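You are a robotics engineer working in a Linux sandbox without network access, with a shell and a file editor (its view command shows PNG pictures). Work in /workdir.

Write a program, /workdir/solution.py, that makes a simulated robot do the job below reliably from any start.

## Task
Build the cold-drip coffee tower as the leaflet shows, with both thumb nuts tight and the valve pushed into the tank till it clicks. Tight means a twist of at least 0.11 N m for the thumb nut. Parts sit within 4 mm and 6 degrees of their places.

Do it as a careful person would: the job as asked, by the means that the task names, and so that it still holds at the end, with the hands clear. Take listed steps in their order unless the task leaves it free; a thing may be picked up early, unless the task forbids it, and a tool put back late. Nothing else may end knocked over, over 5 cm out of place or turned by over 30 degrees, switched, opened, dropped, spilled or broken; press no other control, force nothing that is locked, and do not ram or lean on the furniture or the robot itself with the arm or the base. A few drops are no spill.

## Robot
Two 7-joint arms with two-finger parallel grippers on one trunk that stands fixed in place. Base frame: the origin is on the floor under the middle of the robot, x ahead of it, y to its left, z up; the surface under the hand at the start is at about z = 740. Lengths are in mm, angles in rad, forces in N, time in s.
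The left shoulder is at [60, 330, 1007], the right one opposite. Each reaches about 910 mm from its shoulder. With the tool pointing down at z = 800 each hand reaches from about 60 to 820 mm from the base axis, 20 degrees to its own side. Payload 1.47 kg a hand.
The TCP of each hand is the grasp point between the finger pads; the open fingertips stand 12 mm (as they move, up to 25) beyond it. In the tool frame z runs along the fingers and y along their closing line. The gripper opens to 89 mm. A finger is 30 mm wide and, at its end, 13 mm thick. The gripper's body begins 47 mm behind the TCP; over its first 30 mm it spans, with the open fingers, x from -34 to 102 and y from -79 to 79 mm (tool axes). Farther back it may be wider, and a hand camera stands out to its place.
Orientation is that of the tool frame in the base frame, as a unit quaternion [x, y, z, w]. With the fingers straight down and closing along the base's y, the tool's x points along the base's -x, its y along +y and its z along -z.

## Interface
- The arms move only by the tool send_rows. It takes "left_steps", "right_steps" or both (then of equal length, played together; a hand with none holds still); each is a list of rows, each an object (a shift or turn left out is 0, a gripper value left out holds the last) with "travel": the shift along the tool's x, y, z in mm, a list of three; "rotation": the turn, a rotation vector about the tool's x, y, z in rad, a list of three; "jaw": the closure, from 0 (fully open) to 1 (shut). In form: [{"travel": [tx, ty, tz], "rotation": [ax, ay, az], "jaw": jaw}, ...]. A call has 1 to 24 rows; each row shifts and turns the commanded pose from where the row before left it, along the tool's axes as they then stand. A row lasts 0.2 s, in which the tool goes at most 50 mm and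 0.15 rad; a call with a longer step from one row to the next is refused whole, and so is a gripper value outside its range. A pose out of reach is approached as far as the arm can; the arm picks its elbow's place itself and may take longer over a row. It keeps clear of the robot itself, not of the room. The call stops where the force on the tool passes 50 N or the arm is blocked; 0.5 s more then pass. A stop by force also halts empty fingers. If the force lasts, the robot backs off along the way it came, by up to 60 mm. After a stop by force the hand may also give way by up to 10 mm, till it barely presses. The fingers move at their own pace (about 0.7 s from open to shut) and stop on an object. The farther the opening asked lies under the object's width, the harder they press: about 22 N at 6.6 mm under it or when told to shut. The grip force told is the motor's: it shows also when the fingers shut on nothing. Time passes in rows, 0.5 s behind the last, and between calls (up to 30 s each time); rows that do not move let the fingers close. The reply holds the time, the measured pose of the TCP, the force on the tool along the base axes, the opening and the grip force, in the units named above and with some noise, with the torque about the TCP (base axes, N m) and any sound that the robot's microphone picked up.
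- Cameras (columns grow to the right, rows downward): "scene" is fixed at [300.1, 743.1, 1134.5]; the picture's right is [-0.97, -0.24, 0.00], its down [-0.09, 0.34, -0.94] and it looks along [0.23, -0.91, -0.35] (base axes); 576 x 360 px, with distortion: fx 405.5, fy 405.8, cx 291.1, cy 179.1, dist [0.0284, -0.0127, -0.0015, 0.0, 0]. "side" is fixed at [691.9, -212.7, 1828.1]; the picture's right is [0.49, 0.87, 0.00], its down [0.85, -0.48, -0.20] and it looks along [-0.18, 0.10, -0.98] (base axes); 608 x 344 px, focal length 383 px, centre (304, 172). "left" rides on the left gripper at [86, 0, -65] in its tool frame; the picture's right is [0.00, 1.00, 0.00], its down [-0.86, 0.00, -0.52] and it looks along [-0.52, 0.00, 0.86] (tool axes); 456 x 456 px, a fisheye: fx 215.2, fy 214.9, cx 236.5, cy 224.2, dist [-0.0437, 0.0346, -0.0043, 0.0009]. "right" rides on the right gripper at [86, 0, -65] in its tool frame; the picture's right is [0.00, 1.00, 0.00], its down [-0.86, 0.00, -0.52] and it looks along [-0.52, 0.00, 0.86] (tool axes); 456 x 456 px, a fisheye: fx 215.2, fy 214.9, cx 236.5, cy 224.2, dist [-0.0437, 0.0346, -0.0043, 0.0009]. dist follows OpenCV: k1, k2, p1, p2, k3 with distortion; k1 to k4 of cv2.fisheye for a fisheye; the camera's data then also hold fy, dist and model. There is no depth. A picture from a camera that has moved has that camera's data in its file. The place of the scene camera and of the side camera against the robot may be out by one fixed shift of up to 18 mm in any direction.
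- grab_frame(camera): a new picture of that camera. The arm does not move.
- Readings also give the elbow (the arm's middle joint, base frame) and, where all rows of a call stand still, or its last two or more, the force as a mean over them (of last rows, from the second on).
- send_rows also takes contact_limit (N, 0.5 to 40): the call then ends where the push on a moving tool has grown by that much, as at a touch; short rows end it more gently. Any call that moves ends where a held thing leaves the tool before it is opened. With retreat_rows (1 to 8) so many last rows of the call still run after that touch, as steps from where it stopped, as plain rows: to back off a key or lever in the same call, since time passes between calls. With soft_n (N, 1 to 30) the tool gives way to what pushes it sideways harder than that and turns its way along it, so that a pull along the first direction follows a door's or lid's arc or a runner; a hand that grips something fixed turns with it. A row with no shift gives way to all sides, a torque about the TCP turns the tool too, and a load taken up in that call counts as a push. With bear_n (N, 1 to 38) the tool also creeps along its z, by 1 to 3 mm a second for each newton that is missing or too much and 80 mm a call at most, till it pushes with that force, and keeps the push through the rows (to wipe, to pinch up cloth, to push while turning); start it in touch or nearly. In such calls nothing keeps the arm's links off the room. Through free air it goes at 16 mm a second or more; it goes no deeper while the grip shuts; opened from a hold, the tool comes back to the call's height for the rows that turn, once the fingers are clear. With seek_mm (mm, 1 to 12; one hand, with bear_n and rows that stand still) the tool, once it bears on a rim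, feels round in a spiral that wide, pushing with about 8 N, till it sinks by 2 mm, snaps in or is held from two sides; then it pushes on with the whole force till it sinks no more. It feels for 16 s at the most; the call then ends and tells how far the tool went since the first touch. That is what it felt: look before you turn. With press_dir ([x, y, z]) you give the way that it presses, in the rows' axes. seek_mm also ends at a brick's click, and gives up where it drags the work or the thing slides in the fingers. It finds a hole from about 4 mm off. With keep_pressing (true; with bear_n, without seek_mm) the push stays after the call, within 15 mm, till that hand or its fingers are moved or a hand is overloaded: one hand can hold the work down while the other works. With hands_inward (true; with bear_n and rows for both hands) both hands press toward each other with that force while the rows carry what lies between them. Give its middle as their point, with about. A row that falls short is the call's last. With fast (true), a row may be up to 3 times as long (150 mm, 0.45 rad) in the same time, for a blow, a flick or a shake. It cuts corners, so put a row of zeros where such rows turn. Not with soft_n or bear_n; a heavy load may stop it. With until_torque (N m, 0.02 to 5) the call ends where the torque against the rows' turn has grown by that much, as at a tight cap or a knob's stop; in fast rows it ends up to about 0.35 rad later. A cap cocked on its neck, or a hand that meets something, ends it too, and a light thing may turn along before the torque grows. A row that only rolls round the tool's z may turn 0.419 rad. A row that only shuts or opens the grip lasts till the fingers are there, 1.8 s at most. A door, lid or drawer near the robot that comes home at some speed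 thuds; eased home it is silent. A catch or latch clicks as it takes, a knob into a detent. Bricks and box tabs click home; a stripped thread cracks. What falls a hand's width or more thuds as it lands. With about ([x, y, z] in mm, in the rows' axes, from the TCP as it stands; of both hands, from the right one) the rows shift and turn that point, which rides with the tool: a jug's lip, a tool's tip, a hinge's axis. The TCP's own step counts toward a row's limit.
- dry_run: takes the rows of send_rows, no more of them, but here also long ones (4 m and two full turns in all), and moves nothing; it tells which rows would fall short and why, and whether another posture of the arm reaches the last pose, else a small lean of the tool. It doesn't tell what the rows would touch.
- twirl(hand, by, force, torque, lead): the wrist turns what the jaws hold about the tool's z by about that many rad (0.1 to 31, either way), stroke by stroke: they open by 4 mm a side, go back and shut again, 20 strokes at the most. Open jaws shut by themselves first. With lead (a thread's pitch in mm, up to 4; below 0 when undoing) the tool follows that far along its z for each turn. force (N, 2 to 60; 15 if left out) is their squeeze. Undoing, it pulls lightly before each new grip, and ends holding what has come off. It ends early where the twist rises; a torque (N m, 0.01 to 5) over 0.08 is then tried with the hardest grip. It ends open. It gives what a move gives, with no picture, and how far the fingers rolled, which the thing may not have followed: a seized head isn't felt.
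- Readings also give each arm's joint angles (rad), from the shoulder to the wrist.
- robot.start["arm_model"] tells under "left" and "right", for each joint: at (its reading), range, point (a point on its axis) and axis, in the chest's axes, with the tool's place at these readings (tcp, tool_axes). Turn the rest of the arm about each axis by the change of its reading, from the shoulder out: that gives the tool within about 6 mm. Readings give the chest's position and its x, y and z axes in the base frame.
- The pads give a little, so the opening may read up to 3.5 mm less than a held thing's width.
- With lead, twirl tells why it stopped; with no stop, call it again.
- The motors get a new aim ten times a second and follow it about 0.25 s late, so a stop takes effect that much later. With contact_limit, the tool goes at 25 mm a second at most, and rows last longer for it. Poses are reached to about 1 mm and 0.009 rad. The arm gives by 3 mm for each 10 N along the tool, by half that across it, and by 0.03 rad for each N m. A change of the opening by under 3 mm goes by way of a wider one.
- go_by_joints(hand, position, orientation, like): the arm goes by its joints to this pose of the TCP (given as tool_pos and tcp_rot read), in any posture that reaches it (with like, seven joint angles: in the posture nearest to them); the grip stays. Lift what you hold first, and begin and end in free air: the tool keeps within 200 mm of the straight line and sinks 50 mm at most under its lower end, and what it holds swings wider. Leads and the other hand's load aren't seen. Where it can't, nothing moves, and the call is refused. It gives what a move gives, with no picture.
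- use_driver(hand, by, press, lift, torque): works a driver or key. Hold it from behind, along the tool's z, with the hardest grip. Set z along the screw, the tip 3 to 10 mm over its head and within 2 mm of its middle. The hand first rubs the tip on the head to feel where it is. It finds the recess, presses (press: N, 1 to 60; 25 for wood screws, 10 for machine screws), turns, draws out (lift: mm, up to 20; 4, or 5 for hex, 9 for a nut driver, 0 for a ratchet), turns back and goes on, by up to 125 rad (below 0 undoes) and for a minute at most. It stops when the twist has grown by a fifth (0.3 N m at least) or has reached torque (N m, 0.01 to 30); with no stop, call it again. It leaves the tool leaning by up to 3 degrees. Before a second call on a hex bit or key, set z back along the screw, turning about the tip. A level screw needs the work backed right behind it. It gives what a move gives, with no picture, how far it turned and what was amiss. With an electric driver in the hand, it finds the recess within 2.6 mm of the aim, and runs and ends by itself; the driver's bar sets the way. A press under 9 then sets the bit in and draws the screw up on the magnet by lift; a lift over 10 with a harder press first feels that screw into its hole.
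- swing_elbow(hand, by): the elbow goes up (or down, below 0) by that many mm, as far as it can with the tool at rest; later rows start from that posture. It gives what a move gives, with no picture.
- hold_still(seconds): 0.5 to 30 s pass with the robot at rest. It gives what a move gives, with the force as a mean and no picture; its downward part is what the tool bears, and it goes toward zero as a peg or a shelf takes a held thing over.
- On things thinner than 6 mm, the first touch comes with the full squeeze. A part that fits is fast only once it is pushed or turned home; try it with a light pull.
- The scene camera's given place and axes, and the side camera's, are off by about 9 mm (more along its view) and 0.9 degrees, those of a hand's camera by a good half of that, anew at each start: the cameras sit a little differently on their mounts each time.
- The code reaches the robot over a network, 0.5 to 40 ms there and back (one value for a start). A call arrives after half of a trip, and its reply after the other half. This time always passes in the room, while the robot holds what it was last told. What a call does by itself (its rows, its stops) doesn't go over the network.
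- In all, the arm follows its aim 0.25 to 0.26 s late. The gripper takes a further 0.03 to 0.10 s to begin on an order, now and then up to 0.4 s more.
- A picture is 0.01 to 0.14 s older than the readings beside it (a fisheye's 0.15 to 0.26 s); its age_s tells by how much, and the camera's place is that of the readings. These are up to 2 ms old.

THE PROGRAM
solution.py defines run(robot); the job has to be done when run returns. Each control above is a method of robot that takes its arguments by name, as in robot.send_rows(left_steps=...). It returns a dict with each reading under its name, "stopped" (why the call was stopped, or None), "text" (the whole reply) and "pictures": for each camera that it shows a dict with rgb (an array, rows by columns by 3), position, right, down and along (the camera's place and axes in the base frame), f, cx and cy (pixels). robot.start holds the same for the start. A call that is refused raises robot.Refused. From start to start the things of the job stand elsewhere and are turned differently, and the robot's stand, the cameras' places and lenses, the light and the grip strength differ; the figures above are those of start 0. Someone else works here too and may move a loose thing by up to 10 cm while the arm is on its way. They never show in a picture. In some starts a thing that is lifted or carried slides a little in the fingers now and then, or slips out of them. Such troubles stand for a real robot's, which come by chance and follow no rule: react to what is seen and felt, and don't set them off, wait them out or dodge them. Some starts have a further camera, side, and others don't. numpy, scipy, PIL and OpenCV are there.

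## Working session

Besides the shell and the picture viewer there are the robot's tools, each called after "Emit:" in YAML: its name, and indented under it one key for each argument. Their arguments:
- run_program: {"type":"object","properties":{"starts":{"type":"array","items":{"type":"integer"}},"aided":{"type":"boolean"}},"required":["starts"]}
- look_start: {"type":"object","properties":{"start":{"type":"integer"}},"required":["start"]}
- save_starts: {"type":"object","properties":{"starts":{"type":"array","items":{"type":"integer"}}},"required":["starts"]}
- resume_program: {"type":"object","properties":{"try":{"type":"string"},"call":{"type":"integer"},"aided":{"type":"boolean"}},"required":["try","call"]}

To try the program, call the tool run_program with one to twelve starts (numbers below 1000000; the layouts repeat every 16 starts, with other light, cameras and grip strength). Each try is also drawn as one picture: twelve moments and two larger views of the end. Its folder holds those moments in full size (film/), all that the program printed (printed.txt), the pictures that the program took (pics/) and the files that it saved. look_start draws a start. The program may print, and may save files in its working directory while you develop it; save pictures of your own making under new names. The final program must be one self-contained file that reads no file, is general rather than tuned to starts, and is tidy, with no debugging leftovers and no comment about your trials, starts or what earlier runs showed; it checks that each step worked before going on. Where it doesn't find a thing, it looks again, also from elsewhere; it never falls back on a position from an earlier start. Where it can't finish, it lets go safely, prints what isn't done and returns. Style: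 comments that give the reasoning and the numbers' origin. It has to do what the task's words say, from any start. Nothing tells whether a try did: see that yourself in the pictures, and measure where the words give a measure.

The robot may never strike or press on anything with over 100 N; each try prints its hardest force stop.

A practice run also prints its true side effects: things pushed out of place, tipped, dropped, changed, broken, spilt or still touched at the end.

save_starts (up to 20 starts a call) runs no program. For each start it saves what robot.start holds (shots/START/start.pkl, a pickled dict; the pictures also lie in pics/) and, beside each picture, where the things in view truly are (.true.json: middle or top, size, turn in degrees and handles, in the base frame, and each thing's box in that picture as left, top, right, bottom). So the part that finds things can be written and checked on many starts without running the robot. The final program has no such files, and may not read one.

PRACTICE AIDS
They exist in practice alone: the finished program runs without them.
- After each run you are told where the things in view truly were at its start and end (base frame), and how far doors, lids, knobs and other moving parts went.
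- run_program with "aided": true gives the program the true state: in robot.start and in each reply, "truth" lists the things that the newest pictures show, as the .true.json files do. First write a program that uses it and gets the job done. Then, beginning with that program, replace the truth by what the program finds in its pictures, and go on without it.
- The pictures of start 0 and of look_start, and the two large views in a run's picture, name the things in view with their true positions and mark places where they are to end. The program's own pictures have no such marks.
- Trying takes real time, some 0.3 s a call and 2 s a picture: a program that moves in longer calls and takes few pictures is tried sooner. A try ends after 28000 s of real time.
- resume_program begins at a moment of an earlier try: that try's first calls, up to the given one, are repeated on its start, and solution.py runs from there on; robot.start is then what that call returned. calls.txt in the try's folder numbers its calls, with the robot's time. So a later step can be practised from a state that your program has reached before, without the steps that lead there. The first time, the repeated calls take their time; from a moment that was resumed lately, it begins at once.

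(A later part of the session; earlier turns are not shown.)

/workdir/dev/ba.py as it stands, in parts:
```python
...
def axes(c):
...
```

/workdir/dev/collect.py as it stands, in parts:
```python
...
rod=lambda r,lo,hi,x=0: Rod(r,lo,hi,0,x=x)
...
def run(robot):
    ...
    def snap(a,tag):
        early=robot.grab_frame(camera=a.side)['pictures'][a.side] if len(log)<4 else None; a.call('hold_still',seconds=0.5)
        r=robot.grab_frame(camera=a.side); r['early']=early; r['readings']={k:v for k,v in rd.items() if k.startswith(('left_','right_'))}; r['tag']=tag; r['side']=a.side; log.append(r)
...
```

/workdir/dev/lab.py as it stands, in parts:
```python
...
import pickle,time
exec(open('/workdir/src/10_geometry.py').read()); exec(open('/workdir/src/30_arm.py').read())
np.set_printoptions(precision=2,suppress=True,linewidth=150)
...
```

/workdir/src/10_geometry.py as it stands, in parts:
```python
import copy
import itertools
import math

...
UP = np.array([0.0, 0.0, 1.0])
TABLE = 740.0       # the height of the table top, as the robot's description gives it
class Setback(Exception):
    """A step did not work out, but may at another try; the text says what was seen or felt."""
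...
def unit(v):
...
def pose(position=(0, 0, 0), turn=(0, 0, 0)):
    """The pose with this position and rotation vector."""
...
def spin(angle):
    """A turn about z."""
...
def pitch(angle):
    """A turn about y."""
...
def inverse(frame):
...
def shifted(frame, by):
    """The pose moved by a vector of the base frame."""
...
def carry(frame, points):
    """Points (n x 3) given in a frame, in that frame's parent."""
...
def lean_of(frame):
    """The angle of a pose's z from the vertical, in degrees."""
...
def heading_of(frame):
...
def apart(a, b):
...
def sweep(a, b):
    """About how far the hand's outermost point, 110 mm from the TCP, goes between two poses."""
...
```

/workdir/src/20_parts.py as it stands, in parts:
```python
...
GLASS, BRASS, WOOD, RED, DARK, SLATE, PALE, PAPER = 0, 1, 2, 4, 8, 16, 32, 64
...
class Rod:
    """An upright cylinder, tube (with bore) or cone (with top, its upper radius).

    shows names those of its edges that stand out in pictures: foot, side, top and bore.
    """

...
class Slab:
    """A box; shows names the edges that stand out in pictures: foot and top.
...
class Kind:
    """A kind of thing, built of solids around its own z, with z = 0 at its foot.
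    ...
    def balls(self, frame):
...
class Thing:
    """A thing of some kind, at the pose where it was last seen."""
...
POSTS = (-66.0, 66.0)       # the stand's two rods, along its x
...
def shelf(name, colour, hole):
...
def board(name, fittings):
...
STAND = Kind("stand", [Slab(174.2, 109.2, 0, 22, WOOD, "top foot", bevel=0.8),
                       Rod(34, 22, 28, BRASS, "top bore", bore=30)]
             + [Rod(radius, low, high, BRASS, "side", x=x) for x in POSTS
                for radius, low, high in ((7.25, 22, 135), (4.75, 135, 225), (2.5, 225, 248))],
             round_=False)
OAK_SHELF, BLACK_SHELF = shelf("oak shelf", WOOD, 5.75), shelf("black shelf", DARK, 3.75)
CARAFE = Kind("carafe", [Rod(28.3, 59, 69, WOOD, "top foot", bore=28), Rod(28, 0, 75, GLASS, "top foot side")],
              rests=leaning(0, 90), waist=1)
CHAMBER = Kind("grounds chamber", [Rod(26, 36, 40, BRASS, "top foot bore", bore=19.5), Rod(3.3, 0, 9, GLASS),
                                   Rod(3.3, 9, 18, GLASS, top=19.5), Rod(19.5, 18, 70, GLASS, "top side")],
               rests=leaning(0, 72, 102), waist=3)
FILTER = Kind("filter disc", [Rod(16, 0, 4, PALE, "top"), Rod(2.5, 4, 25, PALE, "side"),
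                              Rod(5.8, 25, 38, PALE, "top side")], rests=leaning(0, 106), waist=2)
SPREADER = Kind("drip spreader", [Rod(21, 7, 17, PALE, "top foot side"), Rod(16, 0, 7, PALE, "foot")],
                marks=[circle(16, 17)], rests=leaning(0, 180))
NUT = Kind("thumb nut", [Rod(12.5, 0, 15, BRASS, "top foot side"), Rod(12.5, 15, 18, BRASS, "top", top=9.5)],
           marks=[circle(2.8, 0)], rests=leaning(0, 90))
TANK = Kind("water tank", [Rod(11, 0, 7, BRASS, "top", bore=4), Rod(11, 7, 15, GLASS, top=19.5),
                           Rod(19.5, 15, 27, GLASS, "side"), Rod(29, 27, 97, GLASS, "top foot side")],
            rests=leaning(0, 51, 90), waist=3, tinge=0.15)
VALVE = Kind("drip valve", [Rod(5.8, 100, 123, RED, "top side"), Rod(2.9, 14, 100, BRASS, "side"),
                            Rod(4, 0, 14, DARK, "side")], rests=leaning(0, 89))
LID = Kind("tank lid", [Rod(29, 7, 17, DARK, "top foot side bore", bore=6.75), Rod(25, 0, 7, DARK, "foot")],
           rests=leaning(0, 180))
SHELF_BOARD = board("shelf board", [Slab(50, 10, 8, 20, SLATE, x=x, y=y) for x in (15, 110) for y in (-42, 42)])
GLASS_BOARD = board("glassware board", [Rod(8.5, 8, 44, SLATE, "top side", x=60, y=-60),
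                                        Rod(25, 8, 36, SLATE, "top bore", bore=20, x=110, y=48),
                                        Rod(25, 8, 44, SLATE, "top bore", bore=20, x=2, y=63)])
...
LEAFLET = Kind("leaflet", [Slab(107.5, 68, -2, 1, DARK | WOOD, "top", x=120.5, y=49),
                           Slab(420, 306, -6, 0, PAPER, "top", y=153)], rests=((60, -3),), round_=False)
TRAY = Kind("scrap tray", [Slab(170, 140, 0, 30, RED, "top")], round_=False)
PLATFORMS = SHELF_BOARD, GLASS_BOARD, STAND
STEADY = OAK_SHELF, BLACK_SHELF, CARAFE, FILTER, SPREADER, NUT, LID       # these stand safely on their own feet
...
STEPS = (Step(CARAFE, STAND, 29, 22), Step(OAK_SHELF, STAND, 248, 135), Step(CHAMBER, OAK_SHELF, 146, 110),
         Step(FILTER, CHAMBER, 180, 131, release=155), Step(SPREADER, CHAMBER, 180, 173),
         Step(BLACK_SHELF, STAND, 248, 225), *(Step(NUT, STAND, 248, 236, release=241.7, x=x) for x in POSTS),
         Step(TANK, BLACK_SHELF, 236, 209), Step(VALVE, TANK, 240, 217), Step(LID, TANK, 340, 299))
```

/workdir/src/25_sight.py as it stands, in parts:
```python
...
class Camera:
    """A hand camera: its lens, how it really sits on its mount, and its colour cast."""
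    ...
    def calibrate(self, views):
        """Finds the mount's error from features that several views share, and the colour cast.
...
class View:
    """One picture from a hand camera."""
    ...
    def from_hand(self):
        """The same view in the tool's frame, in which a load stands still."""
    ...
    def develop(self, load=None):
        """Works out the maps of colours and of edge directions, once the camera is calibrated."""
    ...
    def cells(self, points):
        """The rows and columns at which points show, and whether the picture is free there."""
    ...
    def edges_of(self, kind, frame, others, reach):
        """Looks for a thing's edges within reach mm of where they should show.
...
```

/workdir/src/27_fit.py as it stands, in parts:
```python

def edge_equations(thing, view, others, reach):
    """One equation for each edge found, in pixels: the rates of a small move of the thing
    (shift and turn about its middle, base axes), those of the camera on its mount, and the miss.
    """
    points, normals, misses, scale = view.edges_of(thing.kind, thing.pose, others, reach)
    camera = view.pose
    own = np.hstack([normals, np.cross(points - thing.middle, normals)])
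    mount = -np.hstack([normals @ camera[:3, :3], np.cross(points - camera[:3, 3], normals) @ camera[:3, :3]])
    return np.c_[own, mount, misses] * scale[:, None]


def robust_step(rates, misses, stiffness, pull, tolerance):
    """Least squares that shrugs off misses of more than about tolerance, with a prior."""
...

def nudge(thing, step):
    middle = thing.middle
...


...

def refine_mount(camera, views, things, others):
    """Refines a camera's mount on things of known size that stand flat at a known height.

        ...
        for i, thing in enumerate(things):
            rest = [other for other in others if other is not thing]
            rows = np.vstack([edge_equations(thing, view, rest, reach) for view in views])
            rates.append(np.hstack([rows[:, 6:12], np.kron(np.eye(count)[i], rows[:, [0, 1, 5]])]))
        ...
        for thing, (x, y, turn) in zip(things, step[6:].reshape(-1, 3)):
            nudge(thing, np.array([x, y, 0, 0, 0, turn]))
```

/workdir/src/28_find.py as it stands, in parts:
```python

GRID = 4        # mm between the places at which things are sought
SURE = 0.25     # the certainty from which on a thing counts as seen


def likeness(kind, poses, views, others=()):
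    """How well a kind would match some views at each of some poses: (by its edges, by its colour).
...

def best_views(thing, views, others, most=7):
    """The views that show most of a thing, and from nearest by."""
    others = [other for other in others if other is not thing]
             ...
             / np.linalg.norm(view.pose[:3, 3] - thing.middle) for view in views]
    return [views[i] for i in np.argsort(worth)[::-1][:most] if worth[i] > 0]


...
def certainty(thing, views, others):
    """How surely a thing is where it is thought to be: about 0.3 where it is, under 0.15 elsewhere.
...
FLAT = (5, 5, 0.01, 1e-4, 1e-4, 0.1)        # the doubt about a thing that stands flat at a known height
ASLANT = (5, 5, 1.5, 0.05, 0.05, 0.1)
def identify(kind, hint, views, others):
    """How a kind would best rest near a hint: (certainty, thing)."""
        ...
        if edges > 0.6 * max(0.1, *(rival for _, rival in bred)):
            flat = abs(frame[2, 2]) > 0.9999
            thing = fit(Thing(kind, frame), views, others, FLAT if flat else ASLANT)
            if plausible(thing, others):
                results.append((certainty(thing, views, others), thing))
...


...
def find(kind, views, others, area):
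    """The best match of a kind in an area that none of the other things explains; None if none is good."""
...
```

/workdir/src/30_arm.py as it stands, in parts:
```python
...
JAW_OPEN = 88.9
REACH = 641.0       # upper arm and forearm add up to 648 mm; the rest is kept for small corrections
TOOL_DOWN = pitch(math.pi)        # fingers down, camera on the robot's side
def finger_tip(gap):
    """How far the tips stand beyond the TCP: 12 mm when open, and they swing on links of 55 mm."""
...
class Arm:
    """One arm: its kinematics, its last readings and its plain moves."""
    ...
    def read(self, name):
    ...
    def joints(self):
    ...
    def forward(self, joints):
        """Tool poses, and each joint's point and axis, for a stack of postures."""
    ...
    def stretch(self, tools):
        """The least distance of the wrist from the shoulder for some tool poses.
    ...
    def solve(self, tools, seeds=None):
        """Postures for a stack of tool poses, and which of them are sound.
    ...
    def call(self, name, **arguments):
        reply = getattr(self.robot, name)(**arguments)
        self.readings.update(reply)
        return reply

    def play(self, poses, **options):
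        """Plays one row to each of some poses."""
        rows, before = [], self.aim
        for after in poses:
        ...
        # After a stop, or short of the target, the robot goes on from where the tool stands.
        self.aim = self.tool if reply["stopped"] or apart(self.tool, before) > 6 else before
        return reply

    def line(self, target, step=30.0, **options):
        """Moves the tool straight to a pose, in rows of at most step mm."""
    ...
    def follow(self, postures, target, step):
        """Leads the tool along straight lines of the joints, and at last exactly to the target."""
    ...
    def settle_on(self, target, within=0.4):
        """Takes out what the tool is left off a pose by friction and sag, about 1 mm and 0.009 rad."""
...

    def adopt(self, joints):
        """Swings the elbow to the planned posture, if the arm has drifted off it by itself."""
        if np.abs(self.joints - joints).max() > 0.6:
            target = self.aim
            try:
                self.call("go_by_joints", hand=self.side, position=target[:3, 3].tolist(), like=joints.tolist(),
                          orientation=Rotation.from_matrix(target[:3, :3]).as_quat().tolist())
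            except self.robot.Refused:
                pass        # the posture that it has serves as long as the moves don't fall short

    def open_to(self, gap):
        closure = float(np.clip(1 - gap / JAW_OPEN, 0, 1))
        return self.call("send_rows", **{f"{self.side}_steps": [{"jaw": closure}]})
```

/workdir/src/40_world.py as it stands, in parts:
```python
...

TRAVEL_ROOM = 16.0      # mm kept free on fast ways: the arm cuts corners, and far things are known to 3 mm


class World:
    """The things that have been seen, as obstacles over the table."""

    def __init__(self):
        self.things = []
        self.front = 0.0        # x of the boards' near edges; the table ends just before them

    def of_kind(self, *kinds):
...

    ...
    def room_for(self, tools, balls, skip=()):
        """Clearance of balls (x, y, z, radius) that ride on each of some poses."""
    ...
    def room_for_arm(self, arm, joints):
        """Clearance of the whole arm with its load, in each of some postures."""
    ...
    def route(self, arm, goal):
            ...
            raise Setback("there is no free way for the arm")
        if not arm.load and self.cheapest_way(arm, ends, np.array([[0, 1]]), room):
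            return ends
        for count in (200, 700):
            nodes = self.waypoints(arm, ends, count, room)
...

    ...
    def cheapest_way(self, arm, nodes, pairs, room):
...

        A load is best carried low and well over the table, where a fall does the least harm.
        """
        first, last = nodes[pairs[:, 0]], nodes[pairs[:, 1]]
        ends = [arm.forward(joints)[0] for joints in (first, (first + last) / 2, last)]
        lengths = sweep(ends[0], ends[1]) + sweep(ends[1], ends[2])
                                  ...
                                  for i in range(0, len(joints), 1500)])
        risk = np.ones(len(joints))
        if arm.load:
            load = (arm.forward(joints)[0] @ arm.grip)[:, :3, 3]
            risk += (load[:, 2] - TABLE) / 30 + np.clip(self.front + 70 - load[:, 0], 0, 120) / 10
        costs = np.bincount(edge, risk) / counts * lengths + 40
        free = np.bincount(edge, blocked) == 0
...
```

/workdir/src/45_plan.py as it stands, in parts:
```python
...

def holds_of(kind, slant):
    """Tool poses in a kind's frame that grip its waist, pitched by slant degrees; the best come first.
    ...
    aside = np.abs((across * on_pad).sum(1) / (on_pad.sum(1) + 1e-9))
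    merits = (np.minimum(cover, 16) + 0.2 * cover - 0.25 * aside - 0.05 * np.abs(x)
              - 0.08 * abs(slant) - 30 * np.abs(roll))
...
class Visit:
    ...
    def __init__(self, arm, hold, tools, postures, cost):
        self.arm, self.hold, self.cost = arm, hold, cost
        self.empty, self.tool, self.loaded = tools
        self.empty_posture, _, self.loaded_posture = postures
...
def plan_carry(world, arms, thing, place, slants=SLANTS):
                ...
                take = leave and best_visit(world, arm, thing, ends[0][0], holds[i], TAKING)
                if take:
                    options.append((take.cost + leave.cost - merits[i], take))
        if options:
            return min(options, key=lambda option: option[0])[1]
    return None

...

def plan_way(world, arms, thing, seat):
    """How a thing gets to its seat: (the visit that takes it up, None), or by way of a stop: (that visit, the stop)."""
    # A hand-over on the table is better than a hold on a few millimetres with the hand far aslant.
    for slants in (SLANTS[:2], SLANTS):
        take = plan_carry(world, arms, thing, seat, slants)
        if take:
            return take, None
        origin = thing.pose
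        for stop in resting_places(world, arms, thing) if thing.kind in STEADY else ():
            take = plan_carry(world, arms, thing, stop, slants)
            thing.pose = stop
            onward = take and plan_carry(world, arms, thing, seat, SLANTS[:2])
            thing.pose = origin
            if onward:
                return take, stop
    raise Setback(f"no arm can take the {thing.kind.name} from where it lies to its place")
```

```bash
cd /workdir; python - <<'P'
def sub(f,a,b):
    s=open(f).read(); assert a in s,(f,a); open(f,'w').write(s.replace(a,b,1))
f='src/45_plan.py'
s=open(f).read(); s=s[:s.index('def plan_way')]+'''def plan_way(world, arms, thing, seat):
    """How a thing gets to its seat: the visit that takes it up, and the place of a stop on the way or None.

    A stop, with a new grip and perhaps the other arm, is worth it where that gives a much better hold.
    """
    direct, origin = plan_carry(world, arms, thing, seat), thing.pose
    if thing.kind in STEADY and not (direct and direct.merit > holds_of(thing.kind, 0)[1][0] - 5):
        for stop in resting_places(world, arms, thing)[:3 if direct else 8]:
            thing.pose = stop
            onward = plan_carry(world, arms, thing, seat, SLANTS[:2])
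            thing.pose = origin
            if onward and not (direct and direct.merit > onward.merit - 4):
                take = plan_carry(world, arms, thing, stop)
                if take:
                    return take, stop
    if not direct:
        raise Setback(f"no arm can take the {thing.kind.name} from where it lies to its place")
    return direct, None
'''
open(f,'w').write(s)
sub(f,'def holds_of(','@functools.cache\ndef holds_of(')
sub('src/10_geometry.py','import itertools\n','import functools\nimport itertools\n')
sub(f,'0.05 * np.abs(x)','0.12 * np.abs(x)')
sub(f,'''        self.arm, self.hold, self.cost = arm, hold, cost
''','''        self.arm, self.hold, self.cost, self.merit = arm, hold, cost, 0.0
''')
sub(f,'''                if take:
                    options.append((take.cost + leave.cost - merits[i], take))
''','''                if take:
                    take.merit = merits[i]
                    options.append((take.cost + leave.cost - take.merit, take))
''')
sub(f,'''        if options:
            return min(options, key=lambda option: option[0])[1]
''','''        if options:
            return min(options, key=lambda option: option[0])[1]
''')
f='src/40_world.py'
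sub(f,'''        if not arm.load and self.cheapest_way(arm, ends, np.array([[0, 1]]), room):
            return ends
''','''        first, last = arm.forward(ends)[0]
        plain = apart(first, last) < 120 or not arm.load and min(first[2, 3], last[2, 3]) > TABLE + ABOVE_LOOSE
        if plain and self.cheapest_way(arm, ends, np.array([[0, 1]]), room):
            return ends
''')
sub(f,'''
        A load is best carried low and well over the table, where a fall does the least harm.
''','''
        A load is best carried low and well over the table, where a fall does the least harm.
        An empty hand is best above all loose things, wherever someone may have put them.
''')
sub(f,'''        risk = np.ones(len(joints))
        if arm.load:
            load = (arm.forward(joints)[0] @ arm.grip)[:, :3, 3]
            risk += (load[:, 2] - TABLE) / 30 + np.clip(self.front + 70 - load[:, 0], 0, 120) / 10
''','''        tools = arm.forward(joints)[0]
        if arm.load:
            load = (tools @ arm.grip)[:, :3, 3]
            risk = 1 + (load[:, 2] - TABLE) / 50 + np.clip(self.front + 70 - load[:, 0], 0, 120) / 10
        else:
            risk = 1 + np.clip(TABLE + ABOVE_LOOSE - tools[:, 2, 3], 0, 50) / 10
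''')
sub(f,'''

class World:''','''ABOVE_LOOSE = 155.0     # a TCP that high passes over the tallest loose thing, the valve of 131 mm in its holder


class World:''')
sub(f,'''TRAVEL_ROOM = 16.0      # mm kept free on fast ways: the arm cuts corners, and far things are known to 3 mm
''','''TRAVEL_ROOM = 16.0      # mm kept free on fast ways: the arm cuts corners, and far things are known to 3 mm
''')
f='src/27_fit.py'
sub(f,'''def edge_equations(thing, view, others, reach):
    """One equation for each edge found, in pixels: the rates of a small move of the thing
    (shift and turn about its middle, base axes), those of the camera on its mount, and the miss.
    """
    points, normals, misses, scale = view.edges_of(thing.kind, thing.pose, others, reach)
    camera = view.pose
    own = np.hstack([normals, np.cross(points - thing.middle, normals)])
''','''# ------------------------------------------------------------------ fitting shapes to edges

def edge_equations(thing, pivot, view, others, reach):
    """One equation for each edge found, in pixels: the rates of a small move of the thing
    (shift and turn about a pivot, base axes), those of the camera on its mount, and the miss.
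    """
    others = [other for other in others if other is not thing]
    points, normals, misses, scale = view.edges_of(thing.kind, thing.pose, others, reach)
    camera = view.pose
    own = np.hstack([normals, np.cross(points - pivot, normals)])
''')
s=open(f).read(); a=s.index('def nudge'); b=s.index('def refine_mount')
s=s[:a]+'''def nudge(things, step):
    """Shifts some things together, and turns them about the first one's middle."""
    move = pose(things[0].middle + step[:3], step[3:]) @ pose(-things[0].middle)
    for thing in things:
        thing.pose = move @ thing.pose


def fit(things, views, others, doubt, reaches=(3, 2, 1.2, 1.2)):
    """Draws some things, as one body, onto their edges in some views.

    doubt tells how far they may be off, in mm along and in rad about the axes.
    """
    stiffness, moved = np.diag(1 / np.square(doubt)), np.zeros(6)
    for reach in reaches:
        rows = np.vstack([edge_equations(thing, things[0].middle, view, others, reach)
                          for thing in things for view in views])
        step = robust_step(rows[:, :6], rows[:, 12], stiffness, -moved, 0.6 * reach)
        nudge(things, step)
        moved += step


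'''+s[b:]
s=s.replace('''            rest = [other for other in others if other is not thing]
            rows = np.vstack([edge_equations(thing, view, rest, reach) for view in views])''','''            rows = np.vstack([edge_equations(thing, thing.middle, view, others, reach) for view in views])''').replace('nudge(thing, np.array','nudge([thing], np.array')
open(f,'w').write(s)
f='src/28_find.py'
sub(f,'''            flat = abs(frame[2, 2]) > 0.9999
            thing = fit(Thing(kind, frame), views, others, FLAT if flat else ASLANT)
''','''            thing = Thing(kind, frame)
            fit([thing], views, others, FLAT if abs(frame[2, 2]) > 0.9999 else ASLANT)
''')
sub(f,'''

GRID = 4''','''

# ------------------------------------------------------------------ finding things

GRID = 4''')
s=open(f).read(); s=s.replace('log=[]','')+'''

def measure_grip(kind, grip, views):
    """A load's pose in the tool frame, from views in that frame and the pose that it last had.

    The pads centre it between them, but it can slide in their plane and turn about their closing line.
    """
    random, pads = np.random.default_rng(1), np.array([0.0, 0.0, 10.0])
    slides = random.normal(0, [4, 4, 0.07], (500, 3)) * random.uniform(0, 1.6, (500, 1))
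    for spread in (1.5, 0.7, 0.3, 0.0):
        poses = pose(pads + slides[:, :2] @ np.eye(3)[::2]) @ pitch(slides[:, 2]) @ pose(-pads) @ grip
        # Of two poses that match alike, the one that has moved less is taken.
        marks = likeness(kind, poses, views)[0] - 0.002 * np.linalg.norm(slides * [1, 1, 50], axis=1)
        order = np.argsort(-marks)[:12]
        scatter = random.normal(0, spread, (8, len(order), 3)) * [1, 1, 1 / kind.size]
        slides = np.vstack([slides[order], *(slides[order] + scatter)])
    load = Thing(kind, poses[order[0]])
    fit([load], views, (), (2, 0.3, 2, 0.01, 0.03, 0.01), reaches=(1.5, 1, 0.7))
    return load
log=[]
'''
open(f,'w').write(s)
f='src/30_arm.py'
sub(f,'''        self.readings.update(reply)
        return reply
''','''        self.readings.update(reply)
        # The opening reads up to 3.5 mm under the width of what is held.
        if self.load and self.gap < self.load.kind.width - 5:
            raise Setback(f"the {self.load.kind.name} has left the fingers")
        return reply
''')
sub(f,'''apart(self.tool, before) > 6 else before
''','''sweep(self.tool, before) > 9 else before
''')
s=open(f).read(); s=s[:s.index('    def adopt')]+'''    def adopt(self, joints):
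        """Takes up a planned posture at the present pose; the tool swings on the way, so it needs free air."""
        try:
            self.call("go_by_joints", hand=self.side, position=self.aim[:3, 3].tolist(), like=joints.tolist(),
                      orientation=Rotation.from_matrix(self.aim[:3, :3]).as_quat().tolist())
        except self.robot.Refused:
            pass        # the posture that it has serves as long as the moves don't fall short

    def open_to(self, gap):
        closure = float(np.clip(1 - gap / JAW_OPEN, 0, 1))
        return self.call("send_rows", **{f"{self.side}_steps": [{"jaw": closure}]})
'''
open(f,'w').write(s)
P
cat > src/50_scout.py <<'P'


# ------------------------------------------------------------------ looking around

def zone(name, *solids):
    """An obstacle that stands for what has not been seen yet."""
    return Thing(Kind(name, solids), pose(TABLE * UP))


# Before the first look: anything up to the height of the stand, and of the leaflet farther back.
UNSEEN = zone("unseen", Slab(900, 1800, 0, 255, GLASS, "top", x=750), Slab(600, 1800, 0, 275, GLASS, x=1050))
UNSEEN_LOOSE = zone("unseen loose things", Slab(900, 1800, 0, 132, GLASS, "top", x=700))
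WHOLE_TABLE = 240, -720, 1000, 720
CAMERA = np.array([86.0, 0.0, -65.0])       # a hand camera's place in the tool frame
LOOSE = VALVE, NUT, NUT, CHAMBER, CARAFE, TANK, LID, SPREADER, FILTER      # the most striking come first


def over(spot, heading, back, height, tilt=0.0):
    """The tool pose that has its camera at a height, back from a spot against a heading, and looking that way."""
    tool = spin(heading) @ pitch(-math.radians(tilt)) @ TOOL_DOWN
    place = np.array([spot[0] - back * math.cos(heading), spot[1] - back * math.sin(heading), height])
    return shifted(tool, place - tool[:3, :3] @ CAMERA)


def around(spot, reach):
    return spot[0] - reach, spot[1] - reach, spot[0] + reach, spot[1] + reach


class Scout:
    """Moves the arms through free air, and keeps the world's things up to date with their cameras.

    The fixed cameras are too far off and too coarse for parts of a few millimetres' play.
    """

    def __init__(self, robot):
        self.robot, self.readings = robot, dict(robot.start)
        self.arms = [Arm(robot, side, self.readings) for side in ("left", "right")]
        self.cameras = {arm: Camera(robot.start["pictures"][arm.side]) for arm in self.arms}
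        self.world = World()
        self.parked = set()
        self.tower = []         # the stand, and the parts that are in place on it

    def go(self, arm, target, posture):
        """Takes an arm to a pose on a free way; the other arm makes room first."""
        for other in self.arms:
            if other is not arm and other not in self.parked:
                self.park(other)
        self.parked.discard(arm)
        self.travel(arm, target, posture)

    def travel(self, arm, target, posture):
        for _ in range(2):
            # A load goes at 125 mm/s, an empty hand at 225 mm/s.
            stopped = arm.follow(self.world.route(arm, posture), target, 25 if arm.load else 45)["stopped"]
            if stopped:
                raise Setback(f"the {arm.side} arm was stopped on its way: {stopped}")
            # The robot picks the elbow's place itself, and may so wind the wrist up or let the elbow sink.
            astray = np.abs(arm.joints - posture)[3:].max() > 0.6
            if astray and not arm.load and self.world.room_for_arm(arm, arm.joints[None])[0] > 29:
                arm.adopt(posture)
            if sweep(arm.tool, target) < 9:
                return
        raise Setback(f"the {arm.side} arm fell short of its goal")

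    def park(self, arm):
        """Takes an arm up and to its own side, out of the other's way."""
        side = np.sign(arm.shoulder[1])
        target = pose([270, side * 470, 1130]) @ spin(side * math.radians(120)) @ TOOL_DOWN
        self.travel(arm, target, arm.solve(target[None])[0][0])
        self.parked.add(arm)

    def view(self, arm):
        # A fisheye's picture is up to 0.26 s old, and the arm takes as long to come to rest.
        arm.call("hold_still", seconds=0.5)
        picture = self.robot.grab_frame(camera=arm.side)["pictures"][arm.side]
        view = View(self.cameras[arm], picture, arm.tool, arm.gap)
        if view.camera.white is not None:
            view.develop(arm.load and Thing(arm.load.kind, arm.grip))
        return view

    def view_from(self, arm, choices):
        """A view from the first of some poses that is in reach and high over all things, in a list; or none."""
        choices = np.array(choices)
        postures, sound = arm.solve(choices)
        rooms = np.minimum(self.world.room_for_arm(arm, postures), self.world.among(UNSEEN_LOOSE).room_for_arm(arm, postures))
        for i in np.flatnonzero(sound & (rooms > GATE_ROOM) & (np.abs(postures[:, 6]) < 2.8)):
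            self.go(arm, choices[i], postures[i])
            return [self.view(arm)]
        return []

    def bearing(self, spot):
        """The arm that is nearer to a spot, and the heading from its shoulder there."""
        arm = min(self.arms, key=lambda arm: np.linalg.norm(arm.shoulder[:2] - spot[:2]))
        return arm, math.atan2(spot[1] - arm.shoulder[1], spot[0] - arm.shoulder[0])

    def high_ring(self, spot):
        """Six views all round a spot from above everything. Their tilts differ, which the calibration needs."""
        (arm, bearing), views = self.bearing(spot), []
        for heading, tilt, back in (30, 15, 200), (90, -15, 110), (150, 0, 140), (210, -15, 100), (270, 15, 190), (330, 0, 170):
            tool = over(spot, bearing + math.radians(heading), back, 0.0, tilt)
            views += self.view_from(arm, [shifted(tool, (height - tool[2, 3]) * UP) for height in (1060, 1085)])
        return views

    def low_ring(self, spot, headings=(325, 255, 180, 105, 35)):
        """Views all round a spot from as low as the loose things allow."""
        (arm, bearing), views = self.bearing(spot), []
        changes = sorted(itertools.product((0, -15, 15, -30, 30), (0, -50, 40, -100), (0, 40, 80, 130)),
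                         key=lambda change: np.abs(change) @ [1.5, 1, 1])
        for heading in headings:
            views += self.view_from(arm, [over(spot, bearing + math.radians(heading + turn), 130 + back, 975 + up)
                                          for turn, back, up in changes])
        return views

    def boards(self):
        """The middles of the two boards and the spot between them, and the area in which parts may lie."""
        boards = self.world.of_kind(GLASS_BOARD, SHELF_BOARD)
        corners = np.vstack([carry(board.pose, board.kind.skin) for board in boards])
        (near, right, _), (far, left, _) = corners.min(0), corners.max(0)
        return np.linspace(boards[0].middle, boards[1].middle, 3), (near - 50, right - 130, far + 130, left + 130)

    def survey(self):
        """Calibrates the cameras, and finds first the large things from high up and then the small ones."""
        world = self.world
        for arm in self.arms:
            arm.line(shifted(arm.aim, max(0.0, 1075 - arm.aim[2, 3]) * UP))
        world.things, views = [UNSEEN], []
        for arm, spot in zip(self.arms, ((530, 150), (530, -300))):
            ring = self.high_ring(np.array(spot))
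            self.cameras[arm].calibrate(ring)
            for view in ring:
                view.develop()
            views += ring
        large = []
        for kind in GLASS_BOARD, SHELF_BOARD, STAND, OAK_SHELF, BLACK_SHELF, LEAFLET, TRAY:
            thing = find(kind, views, large, WHOLE_TABLE)
            for spot in (580, -100), (480, 330), (480, -450):
                if not thing and kind is not TRAY:      # the tray stands aside, and only matters where it shows
                    views += self.high_ring(np.array(spot))
                    thing = find(kind, views, large, WHOLE_TABLE)
            if not thing and kind is not TRAY:
                raise Setback(f"the {kind.name} is nowhere to be seen")
            large += [thing] if thing else []
        world.things, self.tower = large, large[2:3]
        # The shelf board looks the same either way round, but for the risers that the shelves hide.
        if carry(inverse(large[1].pose), large[3].middle[None] / 2 + large[4].middle / 2)[0, 0] < 0:
            large[1].pose = large[1].pose @ spin(math.pi)
        for camera in self.cameras.values():
            refine_mount(camera, views, large[:5], large)
        spots, area = self.boards()
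        world.front = area[0] + 50
        views += self.low_ring(spots[0]) + self.low_ring(spots[1], (40, 140, 220, 320)) + self.low_ring(spots[2])
        found = [self.take_in(find(kind, views, world.things, area)) for kind in LOOSE]
        for kind, thing in zip(LOOSE, found):
            if not thing:
                self.search(kind)

    def take_in(self, thing):
        self.world.things += [thing] if thing else []
        return thing

    def search(self, kind, near=None):
        """Looks for a thing whose place is unknown: first near a spot, then all over the table."""
        (spots, area), views = self.boards(), []
        rounds = [([near], around(near, 190))] if near is not None else []
        rounds += [(spots + [-50, 0, 0], area), (spots + [110, 0, 0], area), (spots * [1, 1.6, 1], WHOLE_TABLE)]
        for spots, area in rounds:
            for spot in spots:
                views += self.low_ring(spot, (340, 290, 215, 145, 70, 20)) if kind.round else self.high_ring(spot)
            thing = self.take_in(find(kind, views, self.world.things, area))
            if thing:
                return thing
        raise Setback(f"the {kind.name} is nowhere to be seen")

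    def glance(self, arm, thing):
        """Three close views of a thing: from where the hand stands, and from two free places beside that."""
        home, views = arm.aim, [self.view(arm)]
        moves = np.array(list(itertools.product((0, -45), (-50, 0, 50), (0, -40), (-0.8, 0, 0.8))))
        choices = home @ pose(moves[:, :3], np.outer(moves[:, 3], UP))
        postures, sound = arm.solve(choices, arm.joints)
        sound &= self.world.room_for_arm(arm, postures) > TRAVEL_ROOM
        # The hand and its load fill the same part of every picture, so the first one tells what they would hide.
        points = carry(thing.pose, thing.kind.edges[:, :3])
        shown = views[0].cells(carry(home @ inverse(choices), points))[2].mean(1)
        eyes, taken = carry(choices, CAMERA[None])[:, 0], [views[0].pose[:3, 3]]
        for _ in range(2):
            novelty = np.linalg.norm(eyes[:, None] - taken, axis=2).min(1)
            worth = sound * (shown + 0.2) * np.minimum(novelty, 75) / np.linalg.norm(eyes - thing.middle, axis=1)
            best = worth.argmax()
            if worth[best] > 0:
                self.go(arm, choices[best], postures[best])
                views.append(self.view(arm))
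                taken.append(eyes[best])
        return views

    def confirm(self, thing, views):
        """Whether close views show a loose thing about where it was; if so, its pose is measured anew."""
        others = [other for other in self.world.things if other is not thing]
        key = carry(thing.pose, thing.kind.key.centre[None])[0]
        mark, seen = identify(thing.kind, np.r_[key[:2], heading_of(thing.pose)], views, others)
        if mark > SURE:
            thing.pose = seen.pose
        return mark > SURE

    def find_again(self, thing, views=()):
        """Brings up to date the place of a thing that has been moved or has fallen."""
        print(f"Looking for the {thing.kind.name} again.")
        self.world.things.remove(thing)
        seen = len(views) > 2 and find(thing.kind, views, self.world.things, around(thing.middle, 130))
        seen = self.take_in(seen) or self.search(thing.kind, thing.middle)
        self.world.things[self.world.things.index(seen)], thing.pose = thing, seen.pose

    def strays(self, views):
        """The loose things of which some views should give a good sight, and show nothing."""
        strays = []
        for thing in self.world.things:
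            if thing.kind in LOOSE + STEADY and thing not in self.tower and all(thing is not arm.load for arm in self.arms):
                good = best_views(thing, views, self.world.things, least=0.5 / 330)
                if len(good) > 1:
                    trial = Thing(thing.kind, thing.pose)
                    others = [other for other in self.world.things if other is not thing]
                    fit([trial], good, others, FLAT)
                    strays += [thing] * (certainty(trial, good, others) < 0.4 * SURE)
        return strays

    def check_tower(self, views, host):
        """Measures the tower's place anew, and that of one part within its play. Tells if the views show it."""
        others = self.world.things
        fit(self.tower, views, others, FLAT, reaches=(5, 3, 2, 1.2, 1.2))
        if host.kind is not STAND:
            fit([host], views, others, (1, 1, 0.3, 0.01, 0.01, 0.01), reaches=(1.5, 1.2, 1))
        return max(certainty(thing, views, others) for thing in (self.tower[0], host)) > 0.8 * SURE

    def find_tower_again(self):
        """Follows the stand, with what is on it, to where it has been moved."""
        stand = self.tower[0]
        self.world.things = [thing for thing in self.world.things if thing not in self.tower] + [UNSEEN]
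        try:
            views = self.high_ring(stand.middle)
        finally:
            self.world.things.remove(UNSEEN)
        seen = find(STAND, views, self.world.things, around(stand.middle, 260))
        self.world.things += self.tower
        if not seen:
            raise Setback("the stand is nowhere to be seen")
        move = min(turns_of(STAND, seen.pose), key=lambda frame: sweep(frame, stand.pose)) @ inverse(stand.pose)
        for thing in self.tower:
            thing.pose = move @ thing.pose
P
cat > src/60_build.py <<'P'


# ------------------------------------------------------------------ building

TOUCH = 4.0         # N that count as a touch; the force reading scatters by 0.7 N
TWIST = 0.16        # N m for the nuts: the 0.11 asked for, and twice the scatter of the torque reading
# Where a part doesn't go in at the measured place, it is tried on a spiral around it. Each point is
# about 1.3 mm from its neighbours, which is less than the play of the tightest fit from side to side.
SPIRAL = [0.75 * math.sqrt(i) * np.array([math.cos(2.4 * i), math.sin(2.4 * i), 0]) for i in (0, *range(2, 22))]


class Builder(Scout):
    """Carries out the leaflet's steps."""

    def __init__(self, robot):
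        super().__init__(robot)
        self.done = []

    def build(self):
        self.survey()
        self.bring_in_reach()
        for step in STEPS:
            part = self.persist(self.mount, step)
            if step.kind is NUT:
                self.persist(self.tighten, step, part)
            self.done.append(step)
            print(f"The {step.kind.name} is in place.")

    def persist(self, action, *arguments):
        """Tries an action again and again, with the hands and the world set right in between."""
        for _ in range(7):
            try:
                return action(*arguments)
            except Setback as setback:
                print(f"Setback: {setback}.")
                self.recover()
        return action(*arguments)

    def recover(self):
        """Frees the hands after a setback, and looks for what they have lost."""
        for arm in self.arms:
            load = arm.load
            if load and arm.gap > load.kind.width - 5:
                self.put_down(arm)
            elif load:
                load.pose, arm.load = arm.tool @ arm.grip, None
                self.world.things.remove(load)
                self.withdraw(arm)
                self.world.things.append(load)
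                self.find_again(load)
            elif arm not in self.parked:
                self.withdraw(arm)

    def withdraw(self, arm):
        """Backs an empty hand off along its fingers till it has room to open wide, and opens it."""
        backed = arm.tool @ pose(np.outer(np.arange(0, -280, -10), UP))
        free = self.world.room_for(backed, np.vstack([hand(arm.gap), hand(JAW_OPEN)])) >= GATE_ROOM
        arm.aim = arm.tool
        arm.line(backed[free.argmax()], 12)
        arm.open_to(JAW_OPEN)

    def seat_of(self, step, height):
        """The pose of a part at some height over its place, centred on the part that takes it in."""
        host = self.host_of(step)
        middle = carry(host.pose, np.array([[step.x, 0, TABLE + step.entry - host.pose[2, 3]]]))[0]
        return pose([*middle[:2], TABLE + height], heading_of(self.tower[0].pose) * UP)

    def host_of(self, step):
        return next(thing for thing in self.tower if thing.kind is step.host)

    def mount(self, step):
        """Takes a loose part to its seat, by way of a stop if need be, and checks that it sits there."""
        loose = [thing for thing in self.world.of_kind(step.kind) if thing not in self.tower]
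        part = loose[0] if loose else self.search(step.kind)
        for _ in range(4):
            arm, stop = self.take(part, self.seat_of(step, step.release))
            if stop is None:
                self.insert(arm, step)
                self.check_seat(arm, step, part)
                return part
            self.set_down(arm, [stop])
        raise Setback(f"the {step.kind.name} gets no nearer to its place")

    def take(self, part, seat):
        """Has a close look at a part and lifts it. Returns the arm, and the stop that it is bound for or None."""
        visit, stop = plan_way(self.world, self.arms, part, seat)
        for _ in range(5):
            arm, before = visit.arm, part.pose
            self.go(arm, visit.empty, visit.empty_posture)
            views = self.glance(arm, part)
            lost = [] if self.confirm(part, views) else [part]
            lost += [thing for thing in self.strays(views) if thing is not part]
            for thing in lost:
                self.find_again(thing, views)
            same = not lost and apart(before, part.pose) < 6 and before[:3, 2] @ part.pose[:3, 2] > math.cos(0.07)
            visit = same and best_visit(self.world, arm, part, turns_of(part.kind, part.pose), visit.hold, TAKING, 0.5)
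            if visit:
                self.grasp(visit, part)
                return arm, stop
            visit, stop = plan_way(self.world, self.arms, part, seat)
        raise Setback(f"the {part.kind.name} isn't seen twice in the same place")

    def reach_in(self, visit, gap):
        """Brings the open fingers from their gate to either side of a thing, feeling for anything in the way."""
        arm = visit.arm
        self.go(arm, visit.empty, visit.empty_posture)
        arm.open_to(gap)
        arm.settle_on(visit.empty, within=1.0)
        way = (visit.tool - visit.empty)[:3, 3]
        if not arm.line(shifted(arm.aim, way - 3 * unit(way)), 5, contact_limit=TOUCH)["stopped"]:
            arm.settle_on(visit.tool)
        if apart(arm.tool, visit.tool) > 5:
            raise Setback("the fingers met something on their way in")

    def grasp(self, visit, part):
        arm = visit.arm
        self.reach_in(visit, part.kind.width + TAKING)
        arm.open_to(0.0)
        if not -4 < arm.gap - part.kind.width < 3:
            width = arm.gap
            arm.open_to(part.kind.width + TAKING)
            raise Setback(f"the fingers shut to {width:.0f} mm, which is not the {part.kind.name}'s width")
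        # The pads centre the part between them and square it with themselves.
        grip = inverse(visit.hold) @ shifted(np.eye(4), 0)
        grip[[0, 2], 3] += (inverse(arm.tool) @ visit.tool)[[0, 2], 3]
        arm.load, arm.grip = part, grip
        arm.line(shifted(arm.aim, (visit.loaded - visit.tool)[:3, 3]), 8)

    def bring_over(self, arm, places):
        """Carries the load to the gate above the first of some places that its hold allows."""
        for place in places:
            visit = best_visit(self.world, arm, arm.load, turns_of(arm.load.kind, place), inverse(arm.grip), LEAVING, 1.5)
            if visit:
                self.go(arm, visit.loaded, visit.loaded_posture)
                return visit
        raise Setback(f"the {arm.load.kind.name} can't be put in its place as it is held")

    def check_grip(self, arm, views):
        arm.grip = measure_grip(arm.load.kind, arm.grip, [view.from_hand() for view in views]).pose

    def let_go(self, visit):
        arm = visit.arm
        part, arm.load = arm.load, None
        part.pose = arm.tool @ arm.grip
        arm.open_to(part.kind.width + LEAVING)
        arm.line(shifted(arm.aim, (visit.empty - visit.tool)[:3, 3]), 10)
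        arm.open_to(JAW_OPEN)

    def set_down(self, arm, places):
        """Stands the load on the table or on a board."""
        self.bring_over(arm, places)
        self.check_grip(arm, [self.view(arm)])
        visit, part = self.bring_over(arm, places), arm.load
        arm.line(shifted(visit.tool, -2 * UP), 3, contact_limit=TOUCH)
        self.let_go(visit)
        part.pose = visit.tool @ arm.grip

    def put_down(self, arm):
        """Gets rid of a load that can't go to its seat: upright on a free place, or else where it came from."""
        self.set_down(arm, resting_places(self.world, self.arms, arm.load) * (arm.load.kind in STEADY) + [arm.load.pose])

    def insert(self, arm, step):
        """Measures the hold and the tower from just above it, and lowers the load into its place."""
        host = self.host_of(step)
        self.bring_over(arm, [self.seat_of(step, step.release)])
        views = self.glance(arm, host)
        self.check_grip(arm, views)
        if not self.check_tower(views, host):
            self.put_down(arm)
            self.find_tower_again()
            raise Setback("the tower was not where it had been")
        visit = self.bring_over(arm, [self.seat_of(step, step.release)])
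        high = step.entry - step.release + 4
        for offset in SPIRAL:
            arm.line(shifted(visit.tool, offset + high * UP), 6)
            arm.settle_on(shifted(visit.tool, offset + high * UP))
            reply = arm.line(shifted(arm.aim, -(high + 1.5) * UP), 3, contact_limit=TOUCH)
            # A rim or a shoulder stops a part at least 6 mm short.
            short = arm.tool[2, 3] - visit.tool[2, 3]
            if short < 3:
                break
            high = short + 4
            arm.line(shifted(arm.aim, 4 * UP), 4)
        else:
            arm.line(visit.loaded, 6)
            raise Setback(f"the {step.kind.name} stops {short:.0f} mm above its place")
        if step.kind is VALVE:
            self.click(visit, reply)
        self.let_go(visit)

    def click(self, visit, reply):
        """Pushes the valve on till it clicks; the pads begin to slip on its knob at about 15 N."""
        for force in (8, 13):
            if "click" not in reply["text"]:
                reply = visit.arm.line(shifted(visit.arm.aim, -8 * UP), 2, contact_limit=force)
        if "click" not in reply["text"]:
            visit.arm.line(visit.loaded, 6)
            raise Setback("the valve gave no click")

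    def check_seat(self, arm, step, part):
        """Looks whether a part that was let go sits within the 4 mm and 6 degrees that are allowed."""
        guesses = [min(turns_of(part.kind, self.seat_of(step, height)), key=lambda frame: sweep(frame, part.pose))
                   for height in (step.release if step.kind is NUT else step.seat, step.entry)]
        part.pose = guesses[0]
        views = self.glance(arm, part)
        self.check_tower(views, self.host_of(step))
        trials = [Thing(part.kind, guess) for guess in guesses]
        others = [thing for thing in self.world.things if thing is not part]
        for trial in trials:
            fit([trial], views, others, (3, 3, 3, 0.05, 0.05, 0.05))
        marks = [certainty(trial, views, others) for trial in trials]
        part.pose = trials[np.argmax(marks)].pose
        self.marks = marks
        if max(marks) < 0.6 * SURE:
            self.find_again(part, views)
            raise Setback(f"the {part.kind.name} didn't stay in its place")
        off = apart(part.pose, self.seat_of(step, guesses[0][2, 3] - TABLE))
        if off > 3.5 or lean_of(part.pose) > 5:
            raise Setback(f"the {part.kind.name} sits {off:.0f} mm and {lean_of(part.pose):.0f} degrees off its place")
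        self.tower.append(part)

    def upright_visit(self, thing):
        """A visit straight from above that has the fingers 1.5 mm over a thing's foot."""
        hold = pose((1.5 + finger_tip(thing.kind.width)) * UP) @ TOOL_DOWN
        frames = turns_of(thing.kind, pose(thing.pose[:3, 3]))
        visits = [best_visit(self.world, arm, thing, frames, hold, LEAVING + 2, 0.5) for arm in self.arms]
        return min(filter(None, visits), key=lambda visit: visit.cost + 2 * (visit.arm in self.parked), default=None)

    def tighten(self, step, nut):
        """Turns a nut down its thread, of 1.5 mm pitch, till the twist is reached with the nut on the shelf."""
        for _ in range(2):
            visit = self.upright_visit(nut)
            if not visit:
                raise Setback("no arm reaches the nut from straight above")
            arm = visit.arm
            if sweep(arm.tool, visit.empty) > 150:
                self.go(arm, visit.empty, visit.empty_posture)
                self.check_tower(self.glance(arm, nut), nut)
        self.reach_in(visit, NUT.width + LEAVING + 2)
        # The nut takes four turns; each call makes two and a half.
        for _ in range(5):
            tight = "rose to the torque" in arm.call("twirl", hand=arm.side, by=15, torque=TWIST, lead=1.5)["text"]
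            if tight:
                break
        nut.pose = pose((arm.tool @ inverse(visit.hold))[:3, 3])
        self.withdraw(arm)
        views = self.glance(arm, nut)
        self.check_tower(views, self.tower[0])
        fit([nut], views, self.world.things, (2, 2, 3, 0.01, 0.01, 0.01))
        high = nut.pose[2, 3] - TABLE - step.seat
        if not tight or high > 2.5:
            raise Setback(f"the nut is {'tight' if tight else 'loose'}, {high:.0f} mm above the shelf")

    def bring_in_reach(self):
        """Slides the stand nearer by its ring, if no arm could turn a nut on one of its rods from straight above."""
        stand = self.tower[0]
        shifts = sorted(np.mgrid[-140:141:5, -140:141:5, 0:1].reshape(3, -1).T, key=np.linalg.norm)
        # The TCP is 295 mm over the table when the open fingers are clear of a nut on its rod.
        tools = stand.pose @ pose([[x, 0, 297] for x in POSTS]) @ TOOL_DOWN
        for shift in shifts:
            if np.min([arm.stretch(shifted(tools, shift)) for arm in self.arms], 0).max() < REACH - (9 if shift.any() else 5):
                if not shift.any() or self.slide_stand(shift):
                    return
        print("The stand can't be slid any nearer.")

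    def slide_stand(self, shift):
        """Slides the stand by a vector, if its way is free."""
        stand = self.tower[0]
        way = pose(np.linspace(shift / 8, shift, 8))
        # The base's outline is held 9 mm up, so that the table keeps its distance and a board doesn't.
        if self.world.room_for(way @ shifted(stand.pose, 9 * UP), STAND.balls(np.eye(4)), (stand,)).min() < 8:
            return False
        ring = Thing(RING, stand.pose @ pose(22 * UP))
        visit = self.upright_visit(ring)
        if not visit or self.world.room_for(way @ visit.tool, hand(JAW_OPEN), (stand,)).min() < 8:
            return False
        arm = visit.arm
        self.go(arm, visit.empty, visit.empty_posture)
        before = stand.pose
        self.check_tower(self.glance(arm, stand), stand)
        visit.tool, visit.empty = (shifted(tool, (stand.pose - before)[:3, 3]) for tool in (visit.tool, visit.empty))
        self.reach_in(visit, RING.width + 9)
        arm.open_to(0.0)
        start = arm.tool
        arm.line(shifted(arm.aim, shift), 5, contact_limit=15)
        stand.pose = shifted(stand.pose, (arm.tool - start)[:3, 3] * [1, 1, 0])
        arm.open_to(RING.width + 9)
        self.withdraw(arm)
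        if not self.check_tower(self.glance(arm, stand), stand):
            self.find_tower_again()
        return True

    def finish(self):
        """Leaves the hands empty and out of the way, and tells what is not done."""
        for arm in self.arms:
            try:
                if arm.load and arm.gap > arm.load.kind.width - 5:
                    self.put_down(arm)
                arm.load = None
                if arm not in self.parked:
                    self.withdraw(arm)
                    self.park(arm)
            except (Setback, self.robot.Refused) as setback:
                print(f"The {arm.side} hand can't be taken out of the way: {setback}.")
        left = [step.kind.name for step in STEPS if step not in self.done]
        print("Not done: " + ", ".join(left) + "." if left else "The tower is built.")


def run(robot):
    builder = Builder(robot)
    try:
        builder.build()
    except (Setback, robot.Refused) as setback:
        print(f"Giving up: {setback}.")
    builder.finish()
P
python - <<'P'
def sub(f,a,b):
    s=open(f).read(); assert a in s,(f,a); open(f,'w').write(s.replace(a,b,1))
sub('/workdir/src/20_parts.py','PLATFORMS = SHELF','# The stand\'s ring as something to grip; it is made a little wider, to tell it from the stand as an obstacle.\nRING = Kind("ring", [Rod(36, 0, 6, BRASS, "top")])\nPLATFORMS = SHELF')
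sub('/workdir/src/40_world.py','''    def __init__(self):
        self.things = []
''','''    def __init__(self, things=()):
        self.things = list(things)
''')
sub('/workdir/src/50_scout.py','self.world.among(UNSEEN_LOOSE)','World([UNSEEN_LOOSE])')
sub('/workdir/src/28_find.py','''def best_views(thing, views, others, most=7):
    """The views that show most of a thing, and from nearest by."""''','''def best_views(thing, views, others, least=0.0):
    """The seven views that show most of a thing, and from nearest by."""''')
sub('/workdir/src/28_find.py','[:most] if worth[i] > 0]','[:7] if worth[i] > least]')
sub('/workdir/src/60_build.py','inverse(visit.hold) @ shifted(np.eye(4), 0)','inverse(visit.hold)')
P
python -c "
import pickle; s=pickle.load(open('/workdir/shots/0/start.pkl','rb')); print({k:list(v) for k,v in s['pictures'].items()})"
```

```text
{'scene': ['position', 'right', 'down', 'along', 'f', 'cx', 'cy', 'fy', 'dist', 'model', 'age_s', 'rgb'], 'right': ['position', 'right', 'down', 'along', 'f', 'cx', 'cy', 'fy', 'dist', 'model', 'age_s', 'rgb'], 'left': ['position', 'right', 'down', 'along', 'f', 'cx', 'cy', 'fy', 'dist', 'model', 'age_s', 'rgb'], 'side': ['position', 'right', 'down', 'along', 'f', 'cx', 'cy', 'age_s', 'rgb']}
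```

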